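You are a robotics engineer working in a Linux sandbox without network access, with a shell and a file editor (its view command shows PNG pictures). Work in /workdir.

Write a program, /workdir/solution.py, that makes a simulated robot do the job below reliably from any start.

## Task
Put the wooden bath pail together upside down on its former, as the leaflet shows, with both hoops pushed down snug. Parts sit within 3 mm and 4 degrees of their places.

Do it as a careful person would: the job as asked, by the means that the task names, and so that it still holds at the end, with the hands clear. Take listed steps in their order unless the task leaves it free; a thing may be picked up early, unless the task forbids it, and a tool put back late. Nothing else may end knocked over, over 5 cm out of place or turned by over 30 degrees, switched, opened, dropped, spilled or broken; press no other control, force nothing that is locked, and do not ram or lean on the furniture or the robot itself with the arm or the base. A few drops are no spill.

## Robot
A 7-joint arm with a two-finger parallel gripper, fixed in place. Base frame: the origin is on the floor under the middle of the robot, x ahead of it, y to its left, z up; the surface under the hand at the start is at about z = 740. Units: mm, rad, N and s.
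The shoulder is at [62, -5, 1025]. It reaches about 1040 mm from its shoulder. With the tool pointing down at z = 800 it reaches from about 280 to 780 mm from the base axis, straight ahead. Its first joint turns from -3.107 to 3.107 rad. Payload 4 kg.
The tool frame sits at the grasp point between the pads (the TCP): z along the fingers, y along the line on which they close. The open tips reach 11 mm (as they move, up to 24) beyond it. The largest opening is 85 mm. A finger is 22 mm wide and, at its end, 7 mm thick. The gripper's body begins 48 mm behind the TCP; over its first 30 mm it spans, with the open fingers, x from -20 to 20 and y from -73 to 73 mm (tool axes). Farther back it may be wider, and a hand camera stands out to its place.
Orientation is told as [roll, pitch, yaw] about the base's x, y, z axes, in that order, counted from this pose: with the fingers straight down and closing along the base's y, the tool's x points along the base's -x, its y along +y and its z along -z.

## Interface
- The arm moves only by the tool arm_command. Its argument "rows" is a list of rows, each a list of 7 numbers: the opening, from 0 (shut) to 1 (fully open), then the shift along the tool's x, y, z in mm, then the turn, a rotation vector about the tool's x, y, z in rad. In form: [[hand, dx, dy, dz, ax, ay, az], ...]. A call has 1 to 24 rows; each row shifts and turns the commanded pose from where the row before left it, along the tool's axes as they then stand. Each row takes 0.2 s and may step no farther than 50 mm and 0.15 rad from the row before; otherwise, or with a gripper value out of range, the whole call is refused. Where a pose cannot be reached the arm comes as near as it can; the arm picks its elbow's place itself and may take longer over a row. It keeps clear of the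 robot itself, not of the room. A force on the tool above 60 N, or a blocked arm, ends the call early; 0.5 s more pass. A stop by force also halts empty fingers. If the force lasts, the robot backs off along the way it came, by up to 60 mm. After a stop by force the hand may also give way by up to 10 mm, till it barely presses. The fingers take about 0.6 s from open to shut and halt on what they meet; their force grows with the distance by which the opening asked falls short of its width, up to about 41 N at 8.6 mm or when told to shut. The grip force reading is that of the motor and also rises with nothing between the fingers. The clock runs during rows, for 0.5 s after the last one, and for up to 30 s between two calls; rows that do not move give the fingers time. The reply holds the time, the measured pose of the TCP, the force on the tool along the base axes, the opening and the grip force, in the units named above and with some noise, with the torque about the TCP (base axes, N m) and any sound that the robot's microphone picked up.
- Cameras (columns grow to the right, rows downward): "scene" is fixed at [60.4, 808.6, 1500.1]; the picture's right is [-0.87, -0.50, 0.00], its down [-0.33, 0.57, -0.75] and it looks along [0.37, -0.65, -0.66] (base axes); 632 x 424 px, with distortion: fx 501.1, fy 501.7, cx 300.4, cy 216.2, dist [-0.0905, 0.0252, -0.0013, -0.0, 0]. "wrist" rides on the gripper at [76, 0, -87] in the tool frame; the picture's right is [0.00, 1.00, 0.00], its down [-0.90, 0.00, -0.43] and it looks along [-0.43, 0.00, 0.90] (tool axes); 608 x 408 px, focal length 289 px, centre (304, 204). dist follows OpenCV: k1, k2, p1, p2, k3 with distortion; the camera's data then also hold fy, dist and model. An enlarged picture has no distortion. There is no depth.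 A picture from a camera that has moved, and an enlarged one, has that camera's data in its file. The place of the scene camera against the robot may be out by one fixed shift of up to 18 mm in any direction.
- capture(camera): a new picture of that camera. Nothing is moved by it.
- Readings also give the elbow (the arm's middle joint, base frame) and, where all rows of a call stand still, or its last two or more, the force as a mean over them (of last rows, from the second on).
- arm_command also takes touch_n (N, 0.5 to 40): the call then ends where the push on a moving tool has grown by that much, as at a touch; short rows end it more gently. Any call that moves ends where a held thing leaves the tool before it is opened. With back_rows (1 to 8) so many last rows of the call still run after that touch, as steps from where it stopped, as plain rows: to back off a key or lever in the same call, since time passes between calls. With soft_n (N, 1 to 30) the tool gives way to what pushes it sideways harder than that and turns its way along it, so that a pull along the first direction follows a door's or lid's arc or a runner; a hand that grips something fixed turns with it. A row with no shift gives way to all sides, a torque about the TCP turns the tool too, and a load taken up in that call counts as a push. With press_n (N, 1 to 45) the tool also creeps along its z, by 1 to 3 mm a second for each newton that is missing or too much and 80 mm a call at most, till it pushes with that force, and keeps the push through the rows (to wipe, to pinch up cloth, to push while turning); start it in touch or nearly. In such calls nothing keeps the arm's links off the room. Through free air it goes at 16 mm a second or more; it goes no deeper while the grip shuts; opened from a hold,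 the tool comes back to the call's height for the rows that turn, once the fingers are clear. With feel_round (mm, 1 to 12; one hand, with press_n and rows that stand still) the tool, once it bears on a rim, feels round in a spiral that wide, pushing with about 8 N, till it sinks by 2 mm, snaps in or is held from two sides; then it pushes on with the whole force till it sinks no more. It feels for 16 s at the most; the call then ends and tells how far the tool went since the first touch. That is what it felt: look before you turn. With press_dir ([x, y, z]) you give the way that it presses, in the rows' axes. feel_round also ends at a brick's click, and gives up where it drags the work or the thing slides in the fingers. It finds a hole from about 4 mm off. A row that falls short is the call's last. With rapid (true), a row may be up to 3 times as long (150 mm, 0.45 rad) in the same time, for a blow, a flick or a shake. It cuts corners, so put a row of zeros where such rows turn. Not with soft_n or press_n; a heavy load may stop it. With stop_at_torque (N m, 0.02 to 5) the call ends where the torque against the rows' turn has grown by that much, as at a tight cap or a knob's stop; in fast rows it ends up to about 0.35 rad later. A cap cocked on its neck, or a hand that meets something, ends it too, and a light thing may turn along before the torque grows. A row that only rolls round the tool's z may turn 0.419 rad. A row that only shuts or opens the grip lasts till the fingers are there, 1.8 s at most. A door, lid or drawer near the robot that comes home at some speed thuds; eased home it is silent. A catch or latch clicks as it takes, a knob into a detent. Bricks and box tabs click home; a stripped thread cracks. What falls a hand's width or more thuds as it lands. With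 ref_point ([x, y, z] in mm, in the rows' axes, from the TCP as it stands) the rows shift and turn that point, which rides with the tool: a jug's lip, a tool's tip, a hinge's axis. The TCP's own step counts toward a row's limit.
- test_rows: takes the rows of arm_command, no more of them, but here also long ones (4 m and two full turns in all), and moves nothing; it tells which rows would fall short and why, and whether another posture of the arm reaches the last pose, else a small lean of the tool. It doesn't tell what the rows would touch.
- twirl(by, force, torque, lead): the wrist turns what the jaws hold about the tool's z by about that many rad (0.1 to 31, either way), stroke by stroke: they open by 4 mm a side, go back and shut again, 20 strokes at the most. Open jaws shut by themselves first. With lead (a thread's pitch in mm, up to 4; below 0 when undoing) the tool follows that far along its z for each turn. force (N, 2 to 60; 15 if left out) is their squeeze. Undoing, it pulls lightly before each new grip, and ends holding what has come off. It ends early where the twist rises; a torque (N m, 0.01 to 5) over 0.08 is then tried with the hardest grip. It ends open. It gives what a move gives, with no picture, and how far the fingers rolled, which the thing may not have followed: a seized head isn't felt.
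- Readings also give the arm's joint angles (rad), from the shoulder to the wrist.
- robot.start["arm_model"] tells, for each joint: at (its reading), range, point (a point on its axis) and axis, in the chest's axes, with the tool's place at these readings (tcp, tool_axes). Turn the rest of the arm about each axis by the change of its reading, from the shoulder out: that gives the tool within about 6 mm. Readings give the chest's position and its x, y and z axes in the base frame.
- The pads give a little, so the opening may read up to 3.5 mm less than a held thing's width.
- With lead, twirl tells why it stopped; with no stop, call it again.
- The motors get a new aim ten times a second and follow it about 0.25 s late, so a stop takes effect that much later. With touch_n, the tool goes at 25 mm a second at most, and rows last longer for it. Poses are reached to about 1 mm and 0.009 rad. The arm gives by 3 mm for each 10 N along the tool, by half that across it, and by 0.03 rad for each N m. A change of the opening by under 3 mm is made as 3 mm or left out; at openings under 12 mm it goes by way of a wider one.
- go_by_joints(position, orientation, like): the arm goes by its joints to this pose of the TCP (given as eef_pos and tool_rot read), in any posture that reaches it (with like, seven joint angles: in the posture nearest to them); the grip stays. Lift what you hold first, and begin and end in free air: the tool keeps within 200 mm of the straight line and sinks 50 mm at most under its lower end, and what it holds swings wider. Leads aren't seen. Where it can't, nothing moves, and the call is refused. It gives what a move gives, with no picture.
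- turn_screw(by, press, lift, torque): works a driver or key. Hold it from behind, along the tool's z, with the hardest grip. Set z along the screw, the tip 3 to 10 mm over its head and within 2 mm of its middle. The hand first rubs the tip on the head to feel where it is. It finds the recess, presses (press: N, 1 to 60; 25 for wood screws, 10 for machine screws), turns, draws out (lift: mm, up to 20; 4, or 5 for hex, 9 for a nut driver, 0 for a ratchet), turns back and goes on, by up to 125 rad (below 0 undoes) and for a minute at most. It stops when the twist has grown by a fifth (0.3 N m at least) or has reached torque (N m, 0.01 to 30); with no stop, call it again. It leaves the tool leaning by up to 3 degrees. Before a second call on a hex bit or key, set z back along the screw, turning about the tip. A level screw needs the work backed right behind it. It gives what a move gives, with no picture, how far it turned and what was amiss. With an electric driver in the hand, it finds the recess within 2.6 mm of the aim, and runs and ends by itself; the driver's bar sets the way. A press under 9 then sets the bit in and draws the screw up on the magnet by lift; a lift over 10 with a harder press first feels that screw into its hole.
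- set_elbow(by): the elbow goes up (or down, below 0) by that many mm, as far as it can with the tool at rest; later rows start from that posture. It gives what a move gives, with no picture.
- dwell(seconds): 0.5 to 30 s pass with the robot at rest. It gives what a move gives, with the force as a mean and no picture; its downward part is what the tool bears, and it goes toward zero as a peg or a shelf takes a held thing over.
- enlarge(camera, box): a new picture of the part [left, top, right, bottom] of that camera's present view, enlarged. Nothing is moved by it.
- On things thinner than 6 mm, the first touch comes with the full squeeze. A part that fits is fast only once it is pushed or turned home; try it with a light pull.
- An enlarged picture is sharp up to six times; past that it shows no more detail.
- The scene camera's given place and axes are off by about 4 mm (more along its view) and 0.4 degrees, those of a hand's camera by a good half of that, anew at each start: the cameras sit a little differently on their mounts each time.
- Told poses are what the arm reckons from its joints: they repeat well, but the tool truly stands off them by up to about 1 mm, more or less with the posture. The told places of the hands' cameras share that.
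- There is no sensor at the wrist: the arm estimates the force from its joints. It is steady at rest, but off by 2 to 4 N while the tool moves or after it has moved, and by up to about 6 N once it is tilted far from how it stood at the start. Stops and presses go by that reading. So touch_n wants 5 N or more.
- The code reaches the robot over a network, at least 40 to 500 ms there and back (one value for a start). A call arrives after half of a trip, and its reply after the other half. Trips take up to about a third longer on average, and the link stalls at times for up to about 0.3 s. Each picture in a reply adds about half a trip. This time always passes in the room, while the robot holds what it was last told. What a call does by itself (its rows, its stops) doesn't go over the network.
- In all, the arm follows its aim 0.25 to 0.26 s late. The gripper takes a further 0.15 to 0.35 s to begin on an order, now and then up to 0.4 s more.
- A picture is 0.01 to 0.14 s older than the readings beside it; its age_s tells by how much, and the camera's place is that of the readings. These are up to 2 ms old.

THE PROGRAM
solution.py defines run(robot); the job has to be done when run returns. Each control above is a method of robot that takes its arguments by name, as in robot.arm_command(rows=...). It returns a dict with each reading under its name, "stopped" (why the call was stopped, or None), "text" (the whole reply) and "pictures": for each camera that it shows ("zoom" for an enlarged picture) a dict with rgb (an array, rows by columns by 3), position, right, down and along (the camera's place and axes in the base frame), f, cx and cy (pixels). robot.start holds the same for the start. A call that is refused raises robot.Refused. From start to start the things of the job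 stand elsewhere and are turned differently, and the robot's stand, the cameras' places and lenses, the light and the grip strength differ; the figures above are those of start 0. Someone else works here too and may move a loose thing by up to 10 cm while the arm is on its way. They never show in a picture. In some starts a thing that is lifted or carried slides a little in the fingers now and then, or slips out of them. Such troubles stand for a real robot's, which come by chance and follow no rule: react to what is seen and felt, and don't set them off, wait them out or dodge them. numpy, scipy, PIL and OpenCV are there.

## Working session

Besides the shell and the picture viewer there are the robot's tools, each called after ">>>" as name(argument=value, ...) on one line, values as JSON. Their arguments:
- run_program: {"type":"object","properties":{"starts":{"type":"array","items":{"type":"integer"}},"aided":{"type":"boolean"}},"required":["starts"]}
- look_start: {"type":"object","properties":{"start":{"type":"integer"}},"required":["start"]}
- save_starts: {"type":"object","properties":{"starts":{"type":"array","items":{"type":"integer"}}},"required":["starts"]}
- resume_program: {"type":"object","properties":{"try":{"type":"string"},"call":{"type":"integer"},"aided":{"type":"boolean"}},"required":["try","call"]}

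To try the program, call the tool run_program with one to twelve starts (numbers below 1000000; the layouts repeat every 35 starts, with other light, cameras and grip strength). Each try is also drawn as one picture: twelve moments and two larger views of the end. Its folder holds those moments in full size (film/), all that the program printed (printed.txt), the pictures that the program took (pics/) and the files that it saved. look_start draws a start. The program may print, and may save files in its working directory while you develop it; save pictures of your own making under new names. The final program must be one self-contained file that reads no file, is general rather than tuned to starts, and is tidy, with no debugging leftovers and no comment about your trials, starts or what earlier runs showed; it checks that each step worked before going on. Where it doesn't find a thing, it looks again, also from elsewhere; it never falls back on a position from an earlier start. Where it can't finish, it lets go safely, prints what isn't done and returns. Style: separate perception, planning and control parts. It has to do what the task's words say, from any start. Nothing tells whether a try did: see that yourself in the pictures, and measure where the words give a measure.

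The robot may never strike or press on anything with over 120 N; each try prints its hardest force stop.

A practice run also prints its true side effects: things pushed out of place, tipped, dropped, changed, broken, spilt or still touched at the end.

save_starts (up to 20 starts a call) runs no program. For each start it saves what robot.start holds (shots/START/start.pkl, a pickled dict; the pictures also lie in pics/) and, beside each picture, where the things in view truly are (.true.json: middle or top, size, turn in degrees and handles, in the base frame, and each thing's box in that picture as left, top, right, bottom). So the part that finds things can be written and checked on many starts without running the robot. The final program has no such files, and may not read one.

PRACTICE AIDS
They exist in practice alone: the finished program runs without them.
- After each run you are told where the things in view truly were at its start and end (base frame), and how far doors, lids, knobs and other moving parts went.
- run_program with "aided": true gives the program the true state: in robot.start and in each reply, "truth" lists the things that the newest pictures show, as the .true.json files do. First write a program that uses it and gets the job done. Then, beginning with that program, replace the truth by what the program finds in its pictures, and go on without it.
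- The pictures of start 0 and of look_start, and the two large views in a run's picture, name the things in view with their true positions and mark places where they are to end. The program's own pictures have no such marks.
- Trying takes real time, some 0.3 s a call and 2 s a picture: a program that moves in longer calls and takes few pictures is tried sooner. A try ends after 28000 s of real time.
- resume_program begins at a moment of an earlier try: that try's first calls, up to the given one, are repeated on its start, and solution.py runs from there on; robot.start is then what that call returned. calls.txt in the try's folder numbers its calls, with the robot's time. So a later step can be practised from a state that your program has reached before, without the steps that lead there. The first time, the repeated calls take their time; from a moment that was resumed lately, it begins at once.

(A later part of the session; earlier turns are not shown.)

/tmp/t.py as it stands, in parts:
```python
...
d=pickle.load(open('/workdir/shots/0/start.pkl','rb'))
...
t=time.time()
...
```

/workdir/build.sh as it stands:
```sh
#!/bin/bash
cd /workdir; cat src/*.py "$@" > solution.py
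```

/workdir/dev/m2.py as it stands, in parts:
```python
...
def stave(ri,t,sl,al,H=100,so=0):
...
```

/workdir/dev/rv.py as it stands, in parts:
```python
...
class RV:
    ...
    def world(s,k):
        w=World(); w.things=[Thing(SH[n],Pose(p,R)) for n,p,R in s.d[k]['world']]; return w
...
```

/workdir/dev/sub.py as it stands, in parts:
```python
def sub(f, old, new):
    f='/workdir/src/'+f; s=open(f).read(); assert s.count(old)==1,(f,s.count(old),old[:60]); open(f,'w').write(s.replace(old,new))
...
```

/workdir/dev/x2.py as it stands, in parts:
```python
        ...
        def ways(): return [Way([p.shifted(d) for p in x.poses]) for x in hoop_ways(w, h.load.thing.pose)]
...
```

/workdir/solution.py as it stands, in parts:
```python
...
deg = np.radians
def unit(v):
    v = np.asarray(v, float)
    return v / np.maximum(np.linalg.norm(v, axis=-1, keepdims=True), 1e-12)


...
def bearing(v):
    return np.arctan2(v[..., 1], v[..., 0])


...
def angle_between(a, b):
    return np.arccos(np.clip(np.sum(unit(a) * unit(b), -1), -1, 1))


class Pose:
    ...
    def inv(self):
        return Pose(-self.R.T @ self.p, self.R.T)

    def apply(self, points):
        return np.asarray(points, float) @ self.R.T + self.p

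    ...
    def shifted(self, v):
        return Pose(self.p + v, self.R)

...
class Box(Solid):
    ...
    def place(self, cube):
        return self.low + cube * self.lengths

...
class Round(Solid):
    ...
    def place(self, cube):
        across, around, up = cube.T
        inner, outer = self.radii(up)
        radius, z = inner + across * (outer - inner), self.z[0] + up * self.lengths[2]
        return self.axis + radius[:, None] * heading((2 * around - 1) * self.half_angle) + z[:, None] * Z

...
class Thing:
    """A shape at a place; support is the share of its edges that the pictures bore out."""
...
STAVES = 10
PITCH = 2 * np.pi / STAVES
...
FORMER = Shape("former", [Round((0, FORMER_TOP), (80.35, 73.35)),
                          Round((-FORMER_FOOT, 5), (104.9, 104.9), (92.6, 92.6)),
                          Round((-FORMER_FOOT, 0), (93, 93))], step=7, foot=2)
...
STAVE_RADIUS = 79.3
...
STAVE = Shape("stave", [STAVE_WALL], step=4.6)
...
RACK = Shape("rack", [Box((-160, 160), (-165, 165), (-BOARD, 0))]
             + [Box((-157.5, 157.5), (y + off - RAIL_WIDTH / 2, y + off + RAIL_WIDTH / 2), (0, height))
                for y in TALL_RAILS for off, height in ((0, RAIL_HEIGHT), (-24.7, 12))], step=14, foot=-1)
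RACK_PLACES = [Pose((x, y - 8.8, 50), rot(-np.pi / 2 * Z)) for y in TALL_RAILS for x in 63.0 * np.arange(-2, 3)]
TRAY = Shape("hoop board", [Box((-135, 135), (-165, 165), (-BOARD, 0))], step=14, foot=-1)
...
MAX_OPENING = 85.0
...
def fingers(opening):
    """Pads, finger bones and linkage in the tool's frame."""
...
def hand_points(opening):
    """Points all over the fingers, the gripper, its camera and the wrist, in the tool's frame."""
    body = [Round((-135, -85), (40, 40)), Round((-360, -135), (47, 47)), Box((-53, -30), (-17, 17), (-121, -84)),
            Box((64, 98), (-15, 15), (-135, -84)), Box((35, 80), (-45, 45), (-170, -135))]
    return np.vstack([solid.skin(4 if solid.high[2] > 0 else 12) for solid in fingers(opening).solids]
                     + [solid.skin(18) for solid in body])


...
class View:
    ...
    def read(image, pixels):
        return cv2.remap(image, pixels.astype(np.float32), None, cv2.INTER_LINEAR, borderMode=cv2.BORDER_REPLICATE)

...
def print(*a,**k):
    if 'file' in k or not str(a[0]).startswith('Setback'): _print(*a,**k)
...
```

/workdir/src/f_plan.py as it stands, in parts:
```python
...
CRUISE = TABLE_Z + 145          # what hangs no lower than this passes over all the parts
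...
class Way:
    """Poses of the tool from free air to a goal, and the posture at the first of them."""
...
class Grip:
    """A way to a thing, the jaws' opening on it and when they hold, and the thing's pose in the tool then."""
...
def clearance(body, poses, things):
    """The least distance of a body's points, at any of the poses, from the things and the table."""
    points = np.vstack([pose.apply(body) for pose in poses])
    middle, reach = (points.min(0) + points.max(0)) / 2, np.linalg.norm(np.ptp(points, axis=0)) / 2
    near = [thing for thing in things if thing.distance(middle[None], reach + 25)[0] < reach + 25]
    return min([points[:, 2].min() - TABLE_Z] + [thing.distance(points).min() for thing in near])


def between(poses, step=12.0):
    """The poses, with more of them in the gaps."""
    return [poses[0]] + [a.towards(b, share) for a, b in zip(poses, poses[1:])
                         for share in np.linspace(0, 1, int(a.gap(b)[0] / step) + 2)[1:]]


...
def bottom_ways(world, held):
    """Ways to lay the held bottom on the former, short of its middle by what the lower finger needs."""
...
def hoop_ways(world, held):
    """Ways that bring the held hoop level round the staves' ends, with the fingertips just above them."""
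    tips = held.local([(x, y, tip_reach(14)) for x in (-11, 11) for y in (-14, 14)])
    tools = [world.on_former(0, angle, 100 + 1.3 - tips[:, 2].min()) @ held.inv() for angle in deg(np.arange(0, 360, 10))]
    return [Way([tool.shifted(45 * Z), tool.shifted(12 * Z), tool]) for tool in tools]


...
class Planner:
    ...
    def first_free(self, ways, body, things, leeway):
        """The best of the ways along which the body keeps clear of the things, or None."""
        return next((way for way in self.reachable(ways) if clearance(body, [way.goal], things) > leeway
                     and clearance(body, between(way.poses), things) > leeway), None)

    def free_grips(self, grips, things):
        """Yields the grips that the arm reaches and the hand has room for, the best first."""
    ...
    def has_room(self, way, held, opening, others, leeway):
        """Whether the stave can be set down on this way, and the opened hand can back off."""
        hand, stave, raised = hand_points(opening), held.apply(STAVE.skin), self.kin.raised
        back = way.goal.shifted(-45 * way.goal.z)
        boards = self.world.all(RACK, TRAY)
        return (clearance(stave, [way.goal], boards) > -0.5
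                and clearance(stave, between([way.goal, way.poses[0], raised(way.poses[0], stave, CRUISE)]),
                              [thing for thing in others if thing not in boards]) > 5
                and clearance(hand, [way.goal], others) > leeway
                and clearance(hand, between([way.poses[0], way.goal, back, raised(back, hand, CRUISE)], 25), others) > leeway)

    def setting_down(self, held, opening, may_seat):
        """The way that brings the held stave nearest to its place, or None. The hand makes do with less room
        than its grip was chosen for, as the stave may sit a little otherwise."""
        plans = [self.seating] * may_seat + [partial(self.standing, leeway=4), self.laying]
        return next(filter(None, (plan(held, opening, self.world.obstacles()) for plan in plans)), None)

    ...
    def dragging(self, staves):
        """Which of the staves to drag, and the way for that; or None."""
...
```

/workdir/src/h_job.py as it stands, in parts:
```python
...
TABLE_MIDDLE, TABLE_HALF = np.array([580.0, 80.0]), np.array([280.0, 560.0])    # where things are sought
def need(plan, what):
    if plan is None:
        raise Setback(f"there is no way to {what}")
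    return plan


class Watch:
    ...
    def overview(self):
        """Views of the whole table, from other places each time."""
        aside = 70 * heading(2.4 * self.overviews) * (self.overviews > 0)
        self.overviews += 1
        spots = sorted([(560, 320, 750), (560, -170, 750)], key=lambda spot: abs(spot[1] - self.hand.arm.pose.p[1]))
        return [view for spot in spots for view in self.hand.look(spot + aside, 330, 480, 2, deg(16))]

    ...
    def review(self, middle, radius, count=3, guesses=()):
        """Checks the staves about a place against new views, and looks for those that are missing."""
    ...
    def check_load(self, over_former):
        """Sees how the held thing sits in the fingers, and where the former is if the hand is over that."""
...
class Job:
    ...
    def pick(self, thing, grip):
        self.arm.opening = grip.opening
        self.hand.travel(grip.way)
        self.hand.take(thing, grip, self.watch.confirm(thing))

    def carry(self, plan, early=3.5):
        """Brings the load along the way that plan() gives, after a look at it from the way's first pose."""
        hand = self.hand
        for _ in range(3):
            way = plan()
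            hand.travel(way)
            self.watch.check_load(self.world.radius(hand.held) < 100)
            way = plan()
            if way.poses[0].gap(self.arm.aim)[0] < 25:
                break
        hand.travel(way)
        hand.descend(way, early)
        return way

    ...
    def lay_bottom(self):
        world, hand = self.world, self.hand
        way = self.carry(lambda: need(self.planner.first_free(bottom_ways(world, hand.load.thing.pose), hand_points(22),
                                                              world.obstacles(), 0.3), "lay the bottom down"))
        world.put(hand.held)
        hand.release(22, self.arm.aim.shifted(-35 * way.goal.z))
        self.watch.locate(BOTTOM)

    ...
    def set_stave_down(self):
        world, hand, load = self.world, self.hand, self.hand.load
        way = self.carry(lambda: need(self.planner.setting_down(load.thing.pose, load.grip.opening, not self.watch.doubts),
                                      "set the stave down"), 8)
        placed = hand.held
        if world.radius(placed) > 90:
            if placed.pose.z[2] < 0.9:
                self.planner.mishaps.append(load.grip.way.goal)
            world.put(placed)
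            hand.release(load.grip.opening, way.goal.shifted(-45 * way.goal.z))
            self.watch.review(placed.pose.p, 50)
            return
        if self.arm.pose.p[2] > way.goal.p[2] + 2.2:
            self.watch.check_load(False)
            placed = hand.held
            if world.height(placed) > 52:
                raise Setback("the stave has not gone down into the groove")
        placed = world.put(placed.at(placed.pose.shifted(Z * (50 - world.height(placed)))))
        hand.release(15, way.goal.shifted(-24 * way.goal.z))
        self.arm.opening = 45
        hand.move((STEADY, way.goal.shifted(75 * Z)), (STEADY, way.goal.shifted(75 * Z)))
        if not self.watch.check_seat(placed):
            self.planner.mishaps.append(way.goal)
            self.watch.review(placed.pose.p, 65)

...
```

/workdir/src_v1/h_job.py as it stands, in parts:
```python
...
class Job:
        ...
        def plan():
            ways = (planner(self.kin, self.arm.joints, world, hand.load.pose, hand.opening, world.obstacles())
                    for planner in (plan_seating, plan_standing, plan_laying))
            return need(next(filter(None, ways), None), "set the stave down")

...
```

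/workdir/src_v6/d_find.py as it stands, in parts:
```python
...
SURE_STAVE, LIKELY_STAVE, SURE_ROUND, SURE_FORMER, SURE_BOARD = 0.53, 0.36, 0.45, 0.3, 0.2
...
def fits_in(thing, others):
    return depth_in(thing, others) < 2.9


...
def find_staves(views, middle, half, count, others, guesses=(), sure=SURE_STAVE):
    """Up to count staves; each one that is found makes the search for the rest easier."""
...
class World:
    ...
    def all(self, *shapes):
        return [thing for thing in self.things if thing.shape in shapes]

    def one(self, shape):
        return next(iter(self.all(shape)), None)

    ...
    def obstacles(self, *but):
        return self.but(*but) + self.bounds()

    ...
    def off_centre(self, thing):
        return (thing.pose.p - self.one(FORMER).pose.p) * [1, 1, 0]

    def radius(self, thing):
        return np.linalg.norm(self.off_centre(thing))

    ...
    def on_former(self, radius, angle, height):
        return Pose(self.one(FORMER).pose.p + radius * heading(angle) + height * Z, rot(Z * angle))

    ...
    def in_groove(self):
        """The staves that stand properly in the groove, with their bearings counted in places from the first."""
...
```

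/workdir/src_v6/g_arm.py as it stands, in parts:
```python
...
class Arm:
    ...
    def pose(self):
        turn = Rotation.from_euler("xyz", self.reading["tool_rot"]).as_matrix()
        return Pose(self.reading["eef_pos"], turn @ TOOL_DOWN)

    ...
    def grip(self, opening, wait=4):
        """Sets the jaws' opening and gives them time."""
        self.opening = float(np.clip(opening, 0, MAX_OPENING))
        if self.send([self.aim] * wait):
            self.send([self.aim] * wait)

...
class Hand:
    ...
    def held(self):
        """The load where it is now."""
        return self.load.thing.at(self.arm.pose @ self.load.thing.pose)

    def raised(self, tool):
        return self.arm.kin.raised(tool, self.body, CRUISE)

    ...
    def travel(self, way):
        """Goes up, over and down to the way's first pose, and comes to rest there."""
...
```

```bash
cd /workdir && ./build.sh && awk 'length>120{print FILENAME":"FNR": "length": "$0}' src/*.py; python3 -m pyflakes solution.py 2>&1 | head; python3 - <<'E'
import ast,re,collections
src=open('/workdir/solution.py').read(); t=ast.parse(src)
defs=[]
for n in ast.walk(t):
    if isinstance(n,(ast.FunctionDef,ast.ClassDef)): defs.append(n.name)
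for n in t.body:
    if isinstance(n,ast.Assign):
        defs+=[x.id for tg in n.targets for x in ast.walk(tg) if isinstance(x,ast.Name)]
    if isinstance(n,(ast.Import,ast.ImportFrom)): defs+=[a.asname or a.name for a in n.names]
use=collections.Counter()
for n in ast.walk(t):
    if isinstance(n,ast.Name) and isinstance(n.ctx,ast.Load): use[n.id]+=1
    if isinstance(n,ast.Attribute) and isinstance(n.ctx,ast.Load): use[n.attr]+=1
print('unused',[d for d in defs if not use[d] and not d.startswith('__')])
print('attrs',{n.attr for n in ast.walk(t) if isinstance(n,ast.Attribute) and isinstance(n.ctx,ast.Store) and not use[n.attr]})
for f in ast.walk(t):
    if isinstance(f,ast.FunctionDef):
        st={x.id for x in ast.walk(f) if isinstance(x,ast.Name) and isinstance(x.ctx,ast.Store)}|{a.arg for a in f.args.args}
        ld={x.id for x in ast.walk(f) if isinstance(x,ast.Name) and isinstance(x.ctx,ast.Load)}
        if st-ld-{'_','self'}: print(f.name,st-ld-{'_','self'})
E
```

```text
src/c_see.py:69: 123:         bodies = [self.tool.apply(list(product(*zip(box.low - 1.5, box.high + 1.5)))) for box in self.fingers.shape.solids]
src/c_see.py:95: 121:             yellow = np.interp(self.hue - self.camera.board_hue, (2.5, 5.3), (0, 1)) * np.interp(green, (40, 70), (0, 1))
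src/d_find.py:111: 122:     if instead.support > thing.support + 0.05 or not fits_in(thing, [other for other in others if other.shape is FORMER]):
src/d_find.py:391: 125:         return {round(place) % STAVES: stave for stave, place in self.in_groove().items() if abs(place - round(place)) < 0.1}
src/d_find.py:402: 126:         angle = bearing(sum(unit(self.off_centre(stave)) for stave in beside)) if all(beside) else self.phase + number * PITCH
src/f_plan.py:115: 123:     holds = [(0, 0, 10), (0, 0, 6.5), (0, 0, 5), *slanted, *((-swing, -across, depth) for swing, across, depth in slanted)]
src/f_plan.py:126: 122:             way = Way([tool.shifted(-62 * tool.z), tool.shifted(-22 * tool.z), tool], cost + more + 0.15 * (30 - opening))
src/f_plan.py:165: 127:     poses = [place.shifted(out * place.x + up * Z) @ held.inv() for out, up in ((9, 128), (9, 30), (8, 9), (0.5, 8), (0.6, 0))]
src/f_plan.py:191: 123:                and deg(6) < angle_between(other.pose.z, Z) and other.pose.z[2] < stave.pose.z[2] and stave.pose.z[2] > 0.5]
src/f_plan.py:220: 121:             hemmed = np.maximum([too_far / 12, (170 - world.radius(end)) / 6, (front + 50 - end.pose.p[0]) / 3], 0).sum()
src/f_plan.py:222: 122:             slides.append((weight + np.linalg.norm(slide) / 60 - room / 4 + off_board / 15 + hemmed + 8 * repeats, slide))
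src/f_plan.py:247: 122:     tools = [world.on_former(0, angle, 100 + 1.3 - tips[:, 2].min()) @ held.inv() for angle in deg(np.arange(0, 360, 10))]
src/f_plan.py:261: 122:         ways.append(Way([tool.shifted(along * up + off * out) for along, off in steps], 4 * abs(aside) + (lean - 13) / 5))
src/f_plan.py:307: 125:                 if clearance(hand, between([self.kin.raised(way.poses[0], hand, CRUISE), *way.poses]), things) > grip.leeway:
src/f_plan.py:350: 122:         if opening > MAX_OPENING / 2 or way.cost > 6 or clearance(held.apply(STAVE.skin), between(way.poses), strays) < 0:
src/f_plan.py:389: 126:                 and clearance(hand, between([way.poses[0], way.goal, back, raised(back, hand, CRUISE)], 25), others) > leeway)
src/f_plan.py:419: 121:         return self.dragging([stave for stave in astray if abs(stave.pose.z[2]) < 0.8]) or self.dragging(astray or ranks)
src/g_arm.py:177: 121:         """Goes on from the way's first pose to its goal, feeling its way after the second. It may land so much early."""
src/h_job.py:123: 124:         """Yields views of the whole table, then of its parts from closer by, each with that part's middle and half size."""
src/h_job.py:178: 123:             self.review(rack.pose.apply((-20, -50, 0)), 200, 4, [Thing(STAVE, rack.pose @ place) for place in RACK_PLACES])
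src/h_job.py:181: 121:             for guess in find_staves(views, TABLE_MIDDLE, TABLE_HALF, self.missing, world.obstacles(), (), LIKELY_STAVE):
src/h_job.py:185: 124:         for spot in [world.one(FORMER).pose.p[:2], *sorted(spots, key=lambda spot: np.linalg.norm(spot - rack.pose.p[:2]))]:
src/h_job.py:271: 124:         self.pick(thing, need(next(self.planner.free_grips(grips, world.obstacles(thing)), None), f"take the {shape.name}"))
src/h_job.py:334: 123:         way = self.carry(lambda: need(self.planner.setting_down(load.thing.pose, load.grip.opening, not self.watch.doubts),
src/h_job.py:372: 126:                                                         world.obstacles(*world.all(STAVE)), 0.3), f"lay the {shape.name} on"))
python3.13: No module named pyflakes
unused []
attrs set()
```

```bash
cd /workdir && python3 - <<'E'
exec(open('/workdir/dev/sub.py').read())
sub('c_see.py','''        bodies = [self.tool.apply(list(product(*zip(box.low - 1.5, box.high + 1.5)))) for box in self.fingers.shape.solids]
''','''        bodies = [self.tool.apply(list(product(*zip(box.low - 1.5, box.high + 1.5))))
                  for box in self.fingers.shape.solids]
''')
sub('c_see.py','''            yellow = np.interp(self.hue - self.camera.board_hue, (2.5, 5.3), (0, 1)) * np.interp(green, (40, 70), (0, 1))
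''','''            yellow = np.interp(self.hue - self.camera.board_hue, (2.5, 5.3), (0, 1))
            yellow *= np.interp(green, (40, 70), (0, 1))
''')
sub('d_find.py','''    if instead.support > thing.support + 0.05 or not fits_in(thing, [other for other in others if other.shape is FORMER]):
''','''    formers = [other for other in others if other.shape is FORMER]
    if instead.support > thing.support + 0.05 or not fits_in(thing, formers):
''')
sub('d_find.py','''        return {round(place) % STAVES: stave for stave, place in self.in_groove().items() if abs(place - round(place)) < 0.1}
''','''        return {round(place) % STAVES: stave for stave, place in self.in_groove().items()
                if abs(place - round(place)) < 0.1}
''')
sub('d_find.py','''        angle = bearing(sum(unit(self.off_centre(stave)) for stave in beside)) if all(beside) else self.phase + number * PITCH
        return self.on_former(STAVE_RADIUS, angle, 50)
''','''        if all(beside):
            return self.on_former(STAVE_RADIUS, bearing(sum(unit(self.off_centre(stave)) for stave in beside)), 50)
        return self.on_former(STAVE_RADIUS, self.phase + number * PITCH, 50)
''')
sub('f_plan.py','''    holds = [(0, 0, 10), (0, 0, 6.5), (0, 0, 5), *slanted, *((-swing, -across, depth) for swing, across, depth in slanted)]
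''','''    mirrored = [(-swing, -across, depth) for swing, across, depth in slanted]
    holds = [(0, 0, 10), (0, 0, 6.5), (0, 0, 5), *slanted, *mirrored]
''')
sub('f_plan.py','''            way = Way([tool.shifted(-62 * tool.z), tool.shifted(-22 * tool.z), tool], cost + more + 0.15 * (30 - opening))
            grips.append(Grip(way, opening, 9.3, hold.inv()))
''','''            poses = [tool.shifted(-62 * tool.z), tool.shifted(-22 * tool.z), tool]
            grips.append(Grip(Way(poses, cost + more + 0.15 * (30 - opening)), opening, 9.3, hold.inv()))
''')
sub('f_plan.py','''    poses = [place.shifted(out * place.x + up * Z) @ held.inv() for out, up in ((9, 128), (9, 30), (8, 9), (0.5, 8), (0.6, 0))]
''','''    steps = [(9, 128), (9, 30), (8, 9), (0.5, 8), (0.6, 0)]
    poses = [place.shifted(out * place.x + up * Z) @ held.inv() for out, up in steps]
''')
sub('f_plan.py','''               and deg(6) < angle_between(other.pose.z, Z) and other.pose.z[2] < stave.pose.z[2] and stave.pose.z[2] > 0.5]
    return 30 * len(covered) + 15 * len(leaning)
''','''               and other.pose.z[2] < min(np.cos(deg(6)), stave.pose.z[2])]
    return 30 * len(covered) + 15 * len(leaning) * (stave.pose.z[2] > 0.5)
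''')
sub('f_plan.py','''            hemmed = np.maximum([too_far / 12, (170 - world.radius(end)) / 6, (front + 50 - end.pose.p[0]) / 3], 0).sum()
            repeats = sum(np.exp(-2 * angle_between(slide, other) ** 2) for other in tried)
            slides.append((weight + np.linalg.norm(slide) / 60 - room / 4 + off_board / 15 + hemmed + 8 * repeats, slide))
''','''            at_former, at_edge = 170 - world.radius(end), front + 50 - end.pose.p[0]
            hemmed = np.maximum([too_far / 12, at_former / 6, at_edge / 3], 0).sum()
            repeats = sum(np.exp(-2 * angle_between(slide, other) ** 2) for other in tried)
            cost = weight + np.linalg.norm(slide) / 60 - room / 4 + off_board / 15 + hemmed + 8 * repeats
            slides.append((cost, slide))
''')
sub('f_plan.py','''    tools = [world.on_former(0, angle, 100 + 1.3 - tips[:, 2].min()) @ held.inv() for angle in deg(np.arange(0, 360, 10))]
''','''    height = 100 + 1.3 - tips[:, 2].min()
    tools = [world.on_former(0, angle, height) @ held.inv() for angle in deg(np.arange(0, 360, 10))]
''')
sub('f_plan.py','''        ways.append(Way([tool.shifted(along * up + off * out) for along, off in steps], 4 * abs(aside) + (lean - 13) / 5))
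''','''        poses = [tool.shifted(along * up + off * out) for along, off in steps]
        ways.append(Way(poses, 4 * abs(aside) + (lean - 13) / 5))
''')
sub('f_plan.py','''                if clearance(hand, between([self.kin.raised(way.poses[0], hand, CRUISE), *way.poses]), things) > grip.leeway:
''','''                above = self.kin.raised(way.poses[0], hand, CRUISE)
                if clearance(hand, between([above, *way.poses]), things) > grip.leeway:
''')
sub('f_plan.py','''        if opening > MAX_OPENING / 2 or way.cost > 6 or clearance(held.apply(STAVE.skin), between(way.poses), strays) < 0:
''','''        by_edges = opening > MAX_OPENING / 2
        if by_edges or way.cost > 6 or clearance(held.apply(STAVE.skin), between(way.poses), strays) < 0:
''')
sub('f_plan.py','''        boards = self.world.all(RACK, TRAY)
        return (clearance(stave, [way.goal], boards) > -0.5
                and clearance(stave, between([way.goal, way.poses[0], raised(way.poses[0], stave, CRUISE)]),
                              [thing for thing in others if thing not in boards]) > 5
                and clearance(hand, [way.goal], others) > leeway
                and clearance(hand, between([way.poses[0], way.goal, back, raised(back, hand, CRUISE)], 25), others) > leeway)
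''','''        stave_path = [way.goal, way.poses[0], raised(way.poses[0], stave, CRUISE)]
        hand_path = [way.poses[0], way.goal, back, raised(back, hand, CRUISE)]
        boards = self.world.all(RACK, TRAY)
        return (clearance(stave, [way.goal], boards) > -0.5
                and clearance(stave, between(stave_path), [thing for thing in others if thing not in boards]) > 5
                and clearance(hand, [way.goal], others) > leeway
                and clearance(hand, between(hand_path, 25), others) > leeway)
''')
sub('f_plan.py','''        return self.dragging([stave for stave in astray if abs(stave.pose.z[2]) < 0.8]) or self.dragging(astray or ranks)
''','''        lying = [stave for stave in astray if abs(stave.pose.z[2]) < 0.8]
        return self.dragging(lying) or self.dragging(astray or ranks)
''')
sub('g_arm.py','''        """Goes on from the way's first pose to its goal, feeling its way after the second. It may land so much early."""
''','''        """Goes from the way's first pose to its goal, by feel after the second. It may land so much early."""
''')
sub('h_job.py','''        """Yields views of the whole table, then of its parts from closer by, each with that part's middle and half size."""
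''','''        """Yields views of the whole table, then of its parts from closer by, with their middle and half size."""
''')
sub('h_job.py','''            self.review(rack.pose.apply((-20, -50, 0)), 200, 4, [Thing(STAVE, rack.pose @ place) for place in RACK_PLACES])
        if self.missing:
            views = self.overview()
            for guess in find_staves(views, TABLE_MIDDLE, TABLE_HALF, self.missing, world.obstacles(), (), LIKELY_STAVE):
''','''            racked = [Thing(STAVE, rack.pose @ place) for place in RACK_PLACES]
            self.review(rack.pose.apply((-20, -50, 0)), 200, 4, racked)
        if self.missing:
            views, others = self.overview(), world.obstacles()
            for guess in find_staves(views, TABLE_MIDDLE, TABLE_HALF, self.missing, others, (), LIKELY_STAVE):
''')
sub('h_job.py','''        for spot in [world.one(FORMER).pose.p[:2], *sorted(spots, key=lambda spot: np.linalg.norm(spot - rack.pose.p[:2]))]:
''','''        spots.sort(key=lambda spot: np.linalg.norm(spot - rack.pose.p[:2]))
        for spot in [world.one(FORMER).pose.p[:2], *spots]:
''')
sub('h_job.py','''        self.pick(thing, need(next(self.planner.free_grips(grips, world.obstacles(thing)), None), f"take the {shape.name}"))
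''','''        grip = next(self.planner.free_grips(grips, world.obstacles(thing)), None)
        self.pick(thing, need(grip, f"take the {shape.name}"))
''')
sub('h_job.py','''        way = self.carry(lambda: need(self.planner.setting_down(load.thing.pose, load.grip.opening, not self.watch.doubts),
                                      "set the stave down"), 8)
''','''        way = self.carry(lambda held: self.planner.setting_down(held, load.grip.opening, not self.watch.doubts), 8)
''')
sub('h_job.py','''        """Brings the load along the way that plan() gives, after a look at it from the way's first pose."""
        hand = self.hand
        for _ in range(3):
            way = plan()
            hand.travel(way)
            self.watch.check_load(self.world.radius(hand.held) < 100)
            way = plan()
''','''        """Brings the load along the way that plan gives for its pose in the tool, after a look at it from
        the way's first pose."""
        hand, load = self.hand, self.hand.load
        purpose = f"set the {load.thing.shape.name} down"
        for _ in range(3):
            hand.travel(need(plan(load.thing.pose), purpose))
            self.watch.check_load(self.world.radius(hand.held) < 100)
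            way = need(plan(load.thing.pose), purpose)
''')
sub('h_job.py','''        way = self.carry(lambda: need(self.planner.first_free(bottom_ways(world, hand.load.thing.pose), hand_points(22),
                                                              world.obstacles(), 0.3), "lay the bottom down"))
''','''        way = self.carry(lambda held: self.planner.first_free(
            bottom_ways(world, held), hand_points(22), world.obstacles(), 0.3))
''')
sub('h_job.py','''        world, hand, load = self.world, self.hand, self.hand.load
        shape = load.thing.shape
        self.carry(lambda: need(self.planner.first_free(hoop_ways(world, load.thing.pose), hand_points(14),
                                                        world.obstacles(*world.all(STAVE)), 0.3), f"lay the {shape.name} on"))
''','''        world, hand, shape = self.world, self.hand, self.hand.load.thing.shape
        self.carry(lambda held: self.planner.first_free(
            hoop_ways(world, held), hand_points(14), world.obstacles(*world.all(STAVE)), 0.3))
''')
E
./build.sh; awk 'length>120{print FILENAME":"FNR": "length}' src/*.py; python3 -c "import solution"; python3 dev/t14.py "[3,5,9,10,20,21,25,26,29,33]" > v/t14_after2.txt 2>&1; diff <(sed 's/ [0-9]*s$//' v/t14_after.txt) <(sed 's/ [0-9]*s$//' v/t14_after2.txt) && echo same; cp -r src src_v7; head -5 dev/ds.py; grep -n -i "truth\|open(\|trial\|debug" solution.py
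```

```text
same
import sys,glob,pickle,time; sys.path.insert(0,'/workdir/dev')
from show import *
exec(''.join(open(f).read() for f in sorted(glob.glob('/workdir/src/*.py'))))
np.set_printoptions(suppress=True,linewidth=170,precision=2)
def raw(start,name='d1.pkl'):
```

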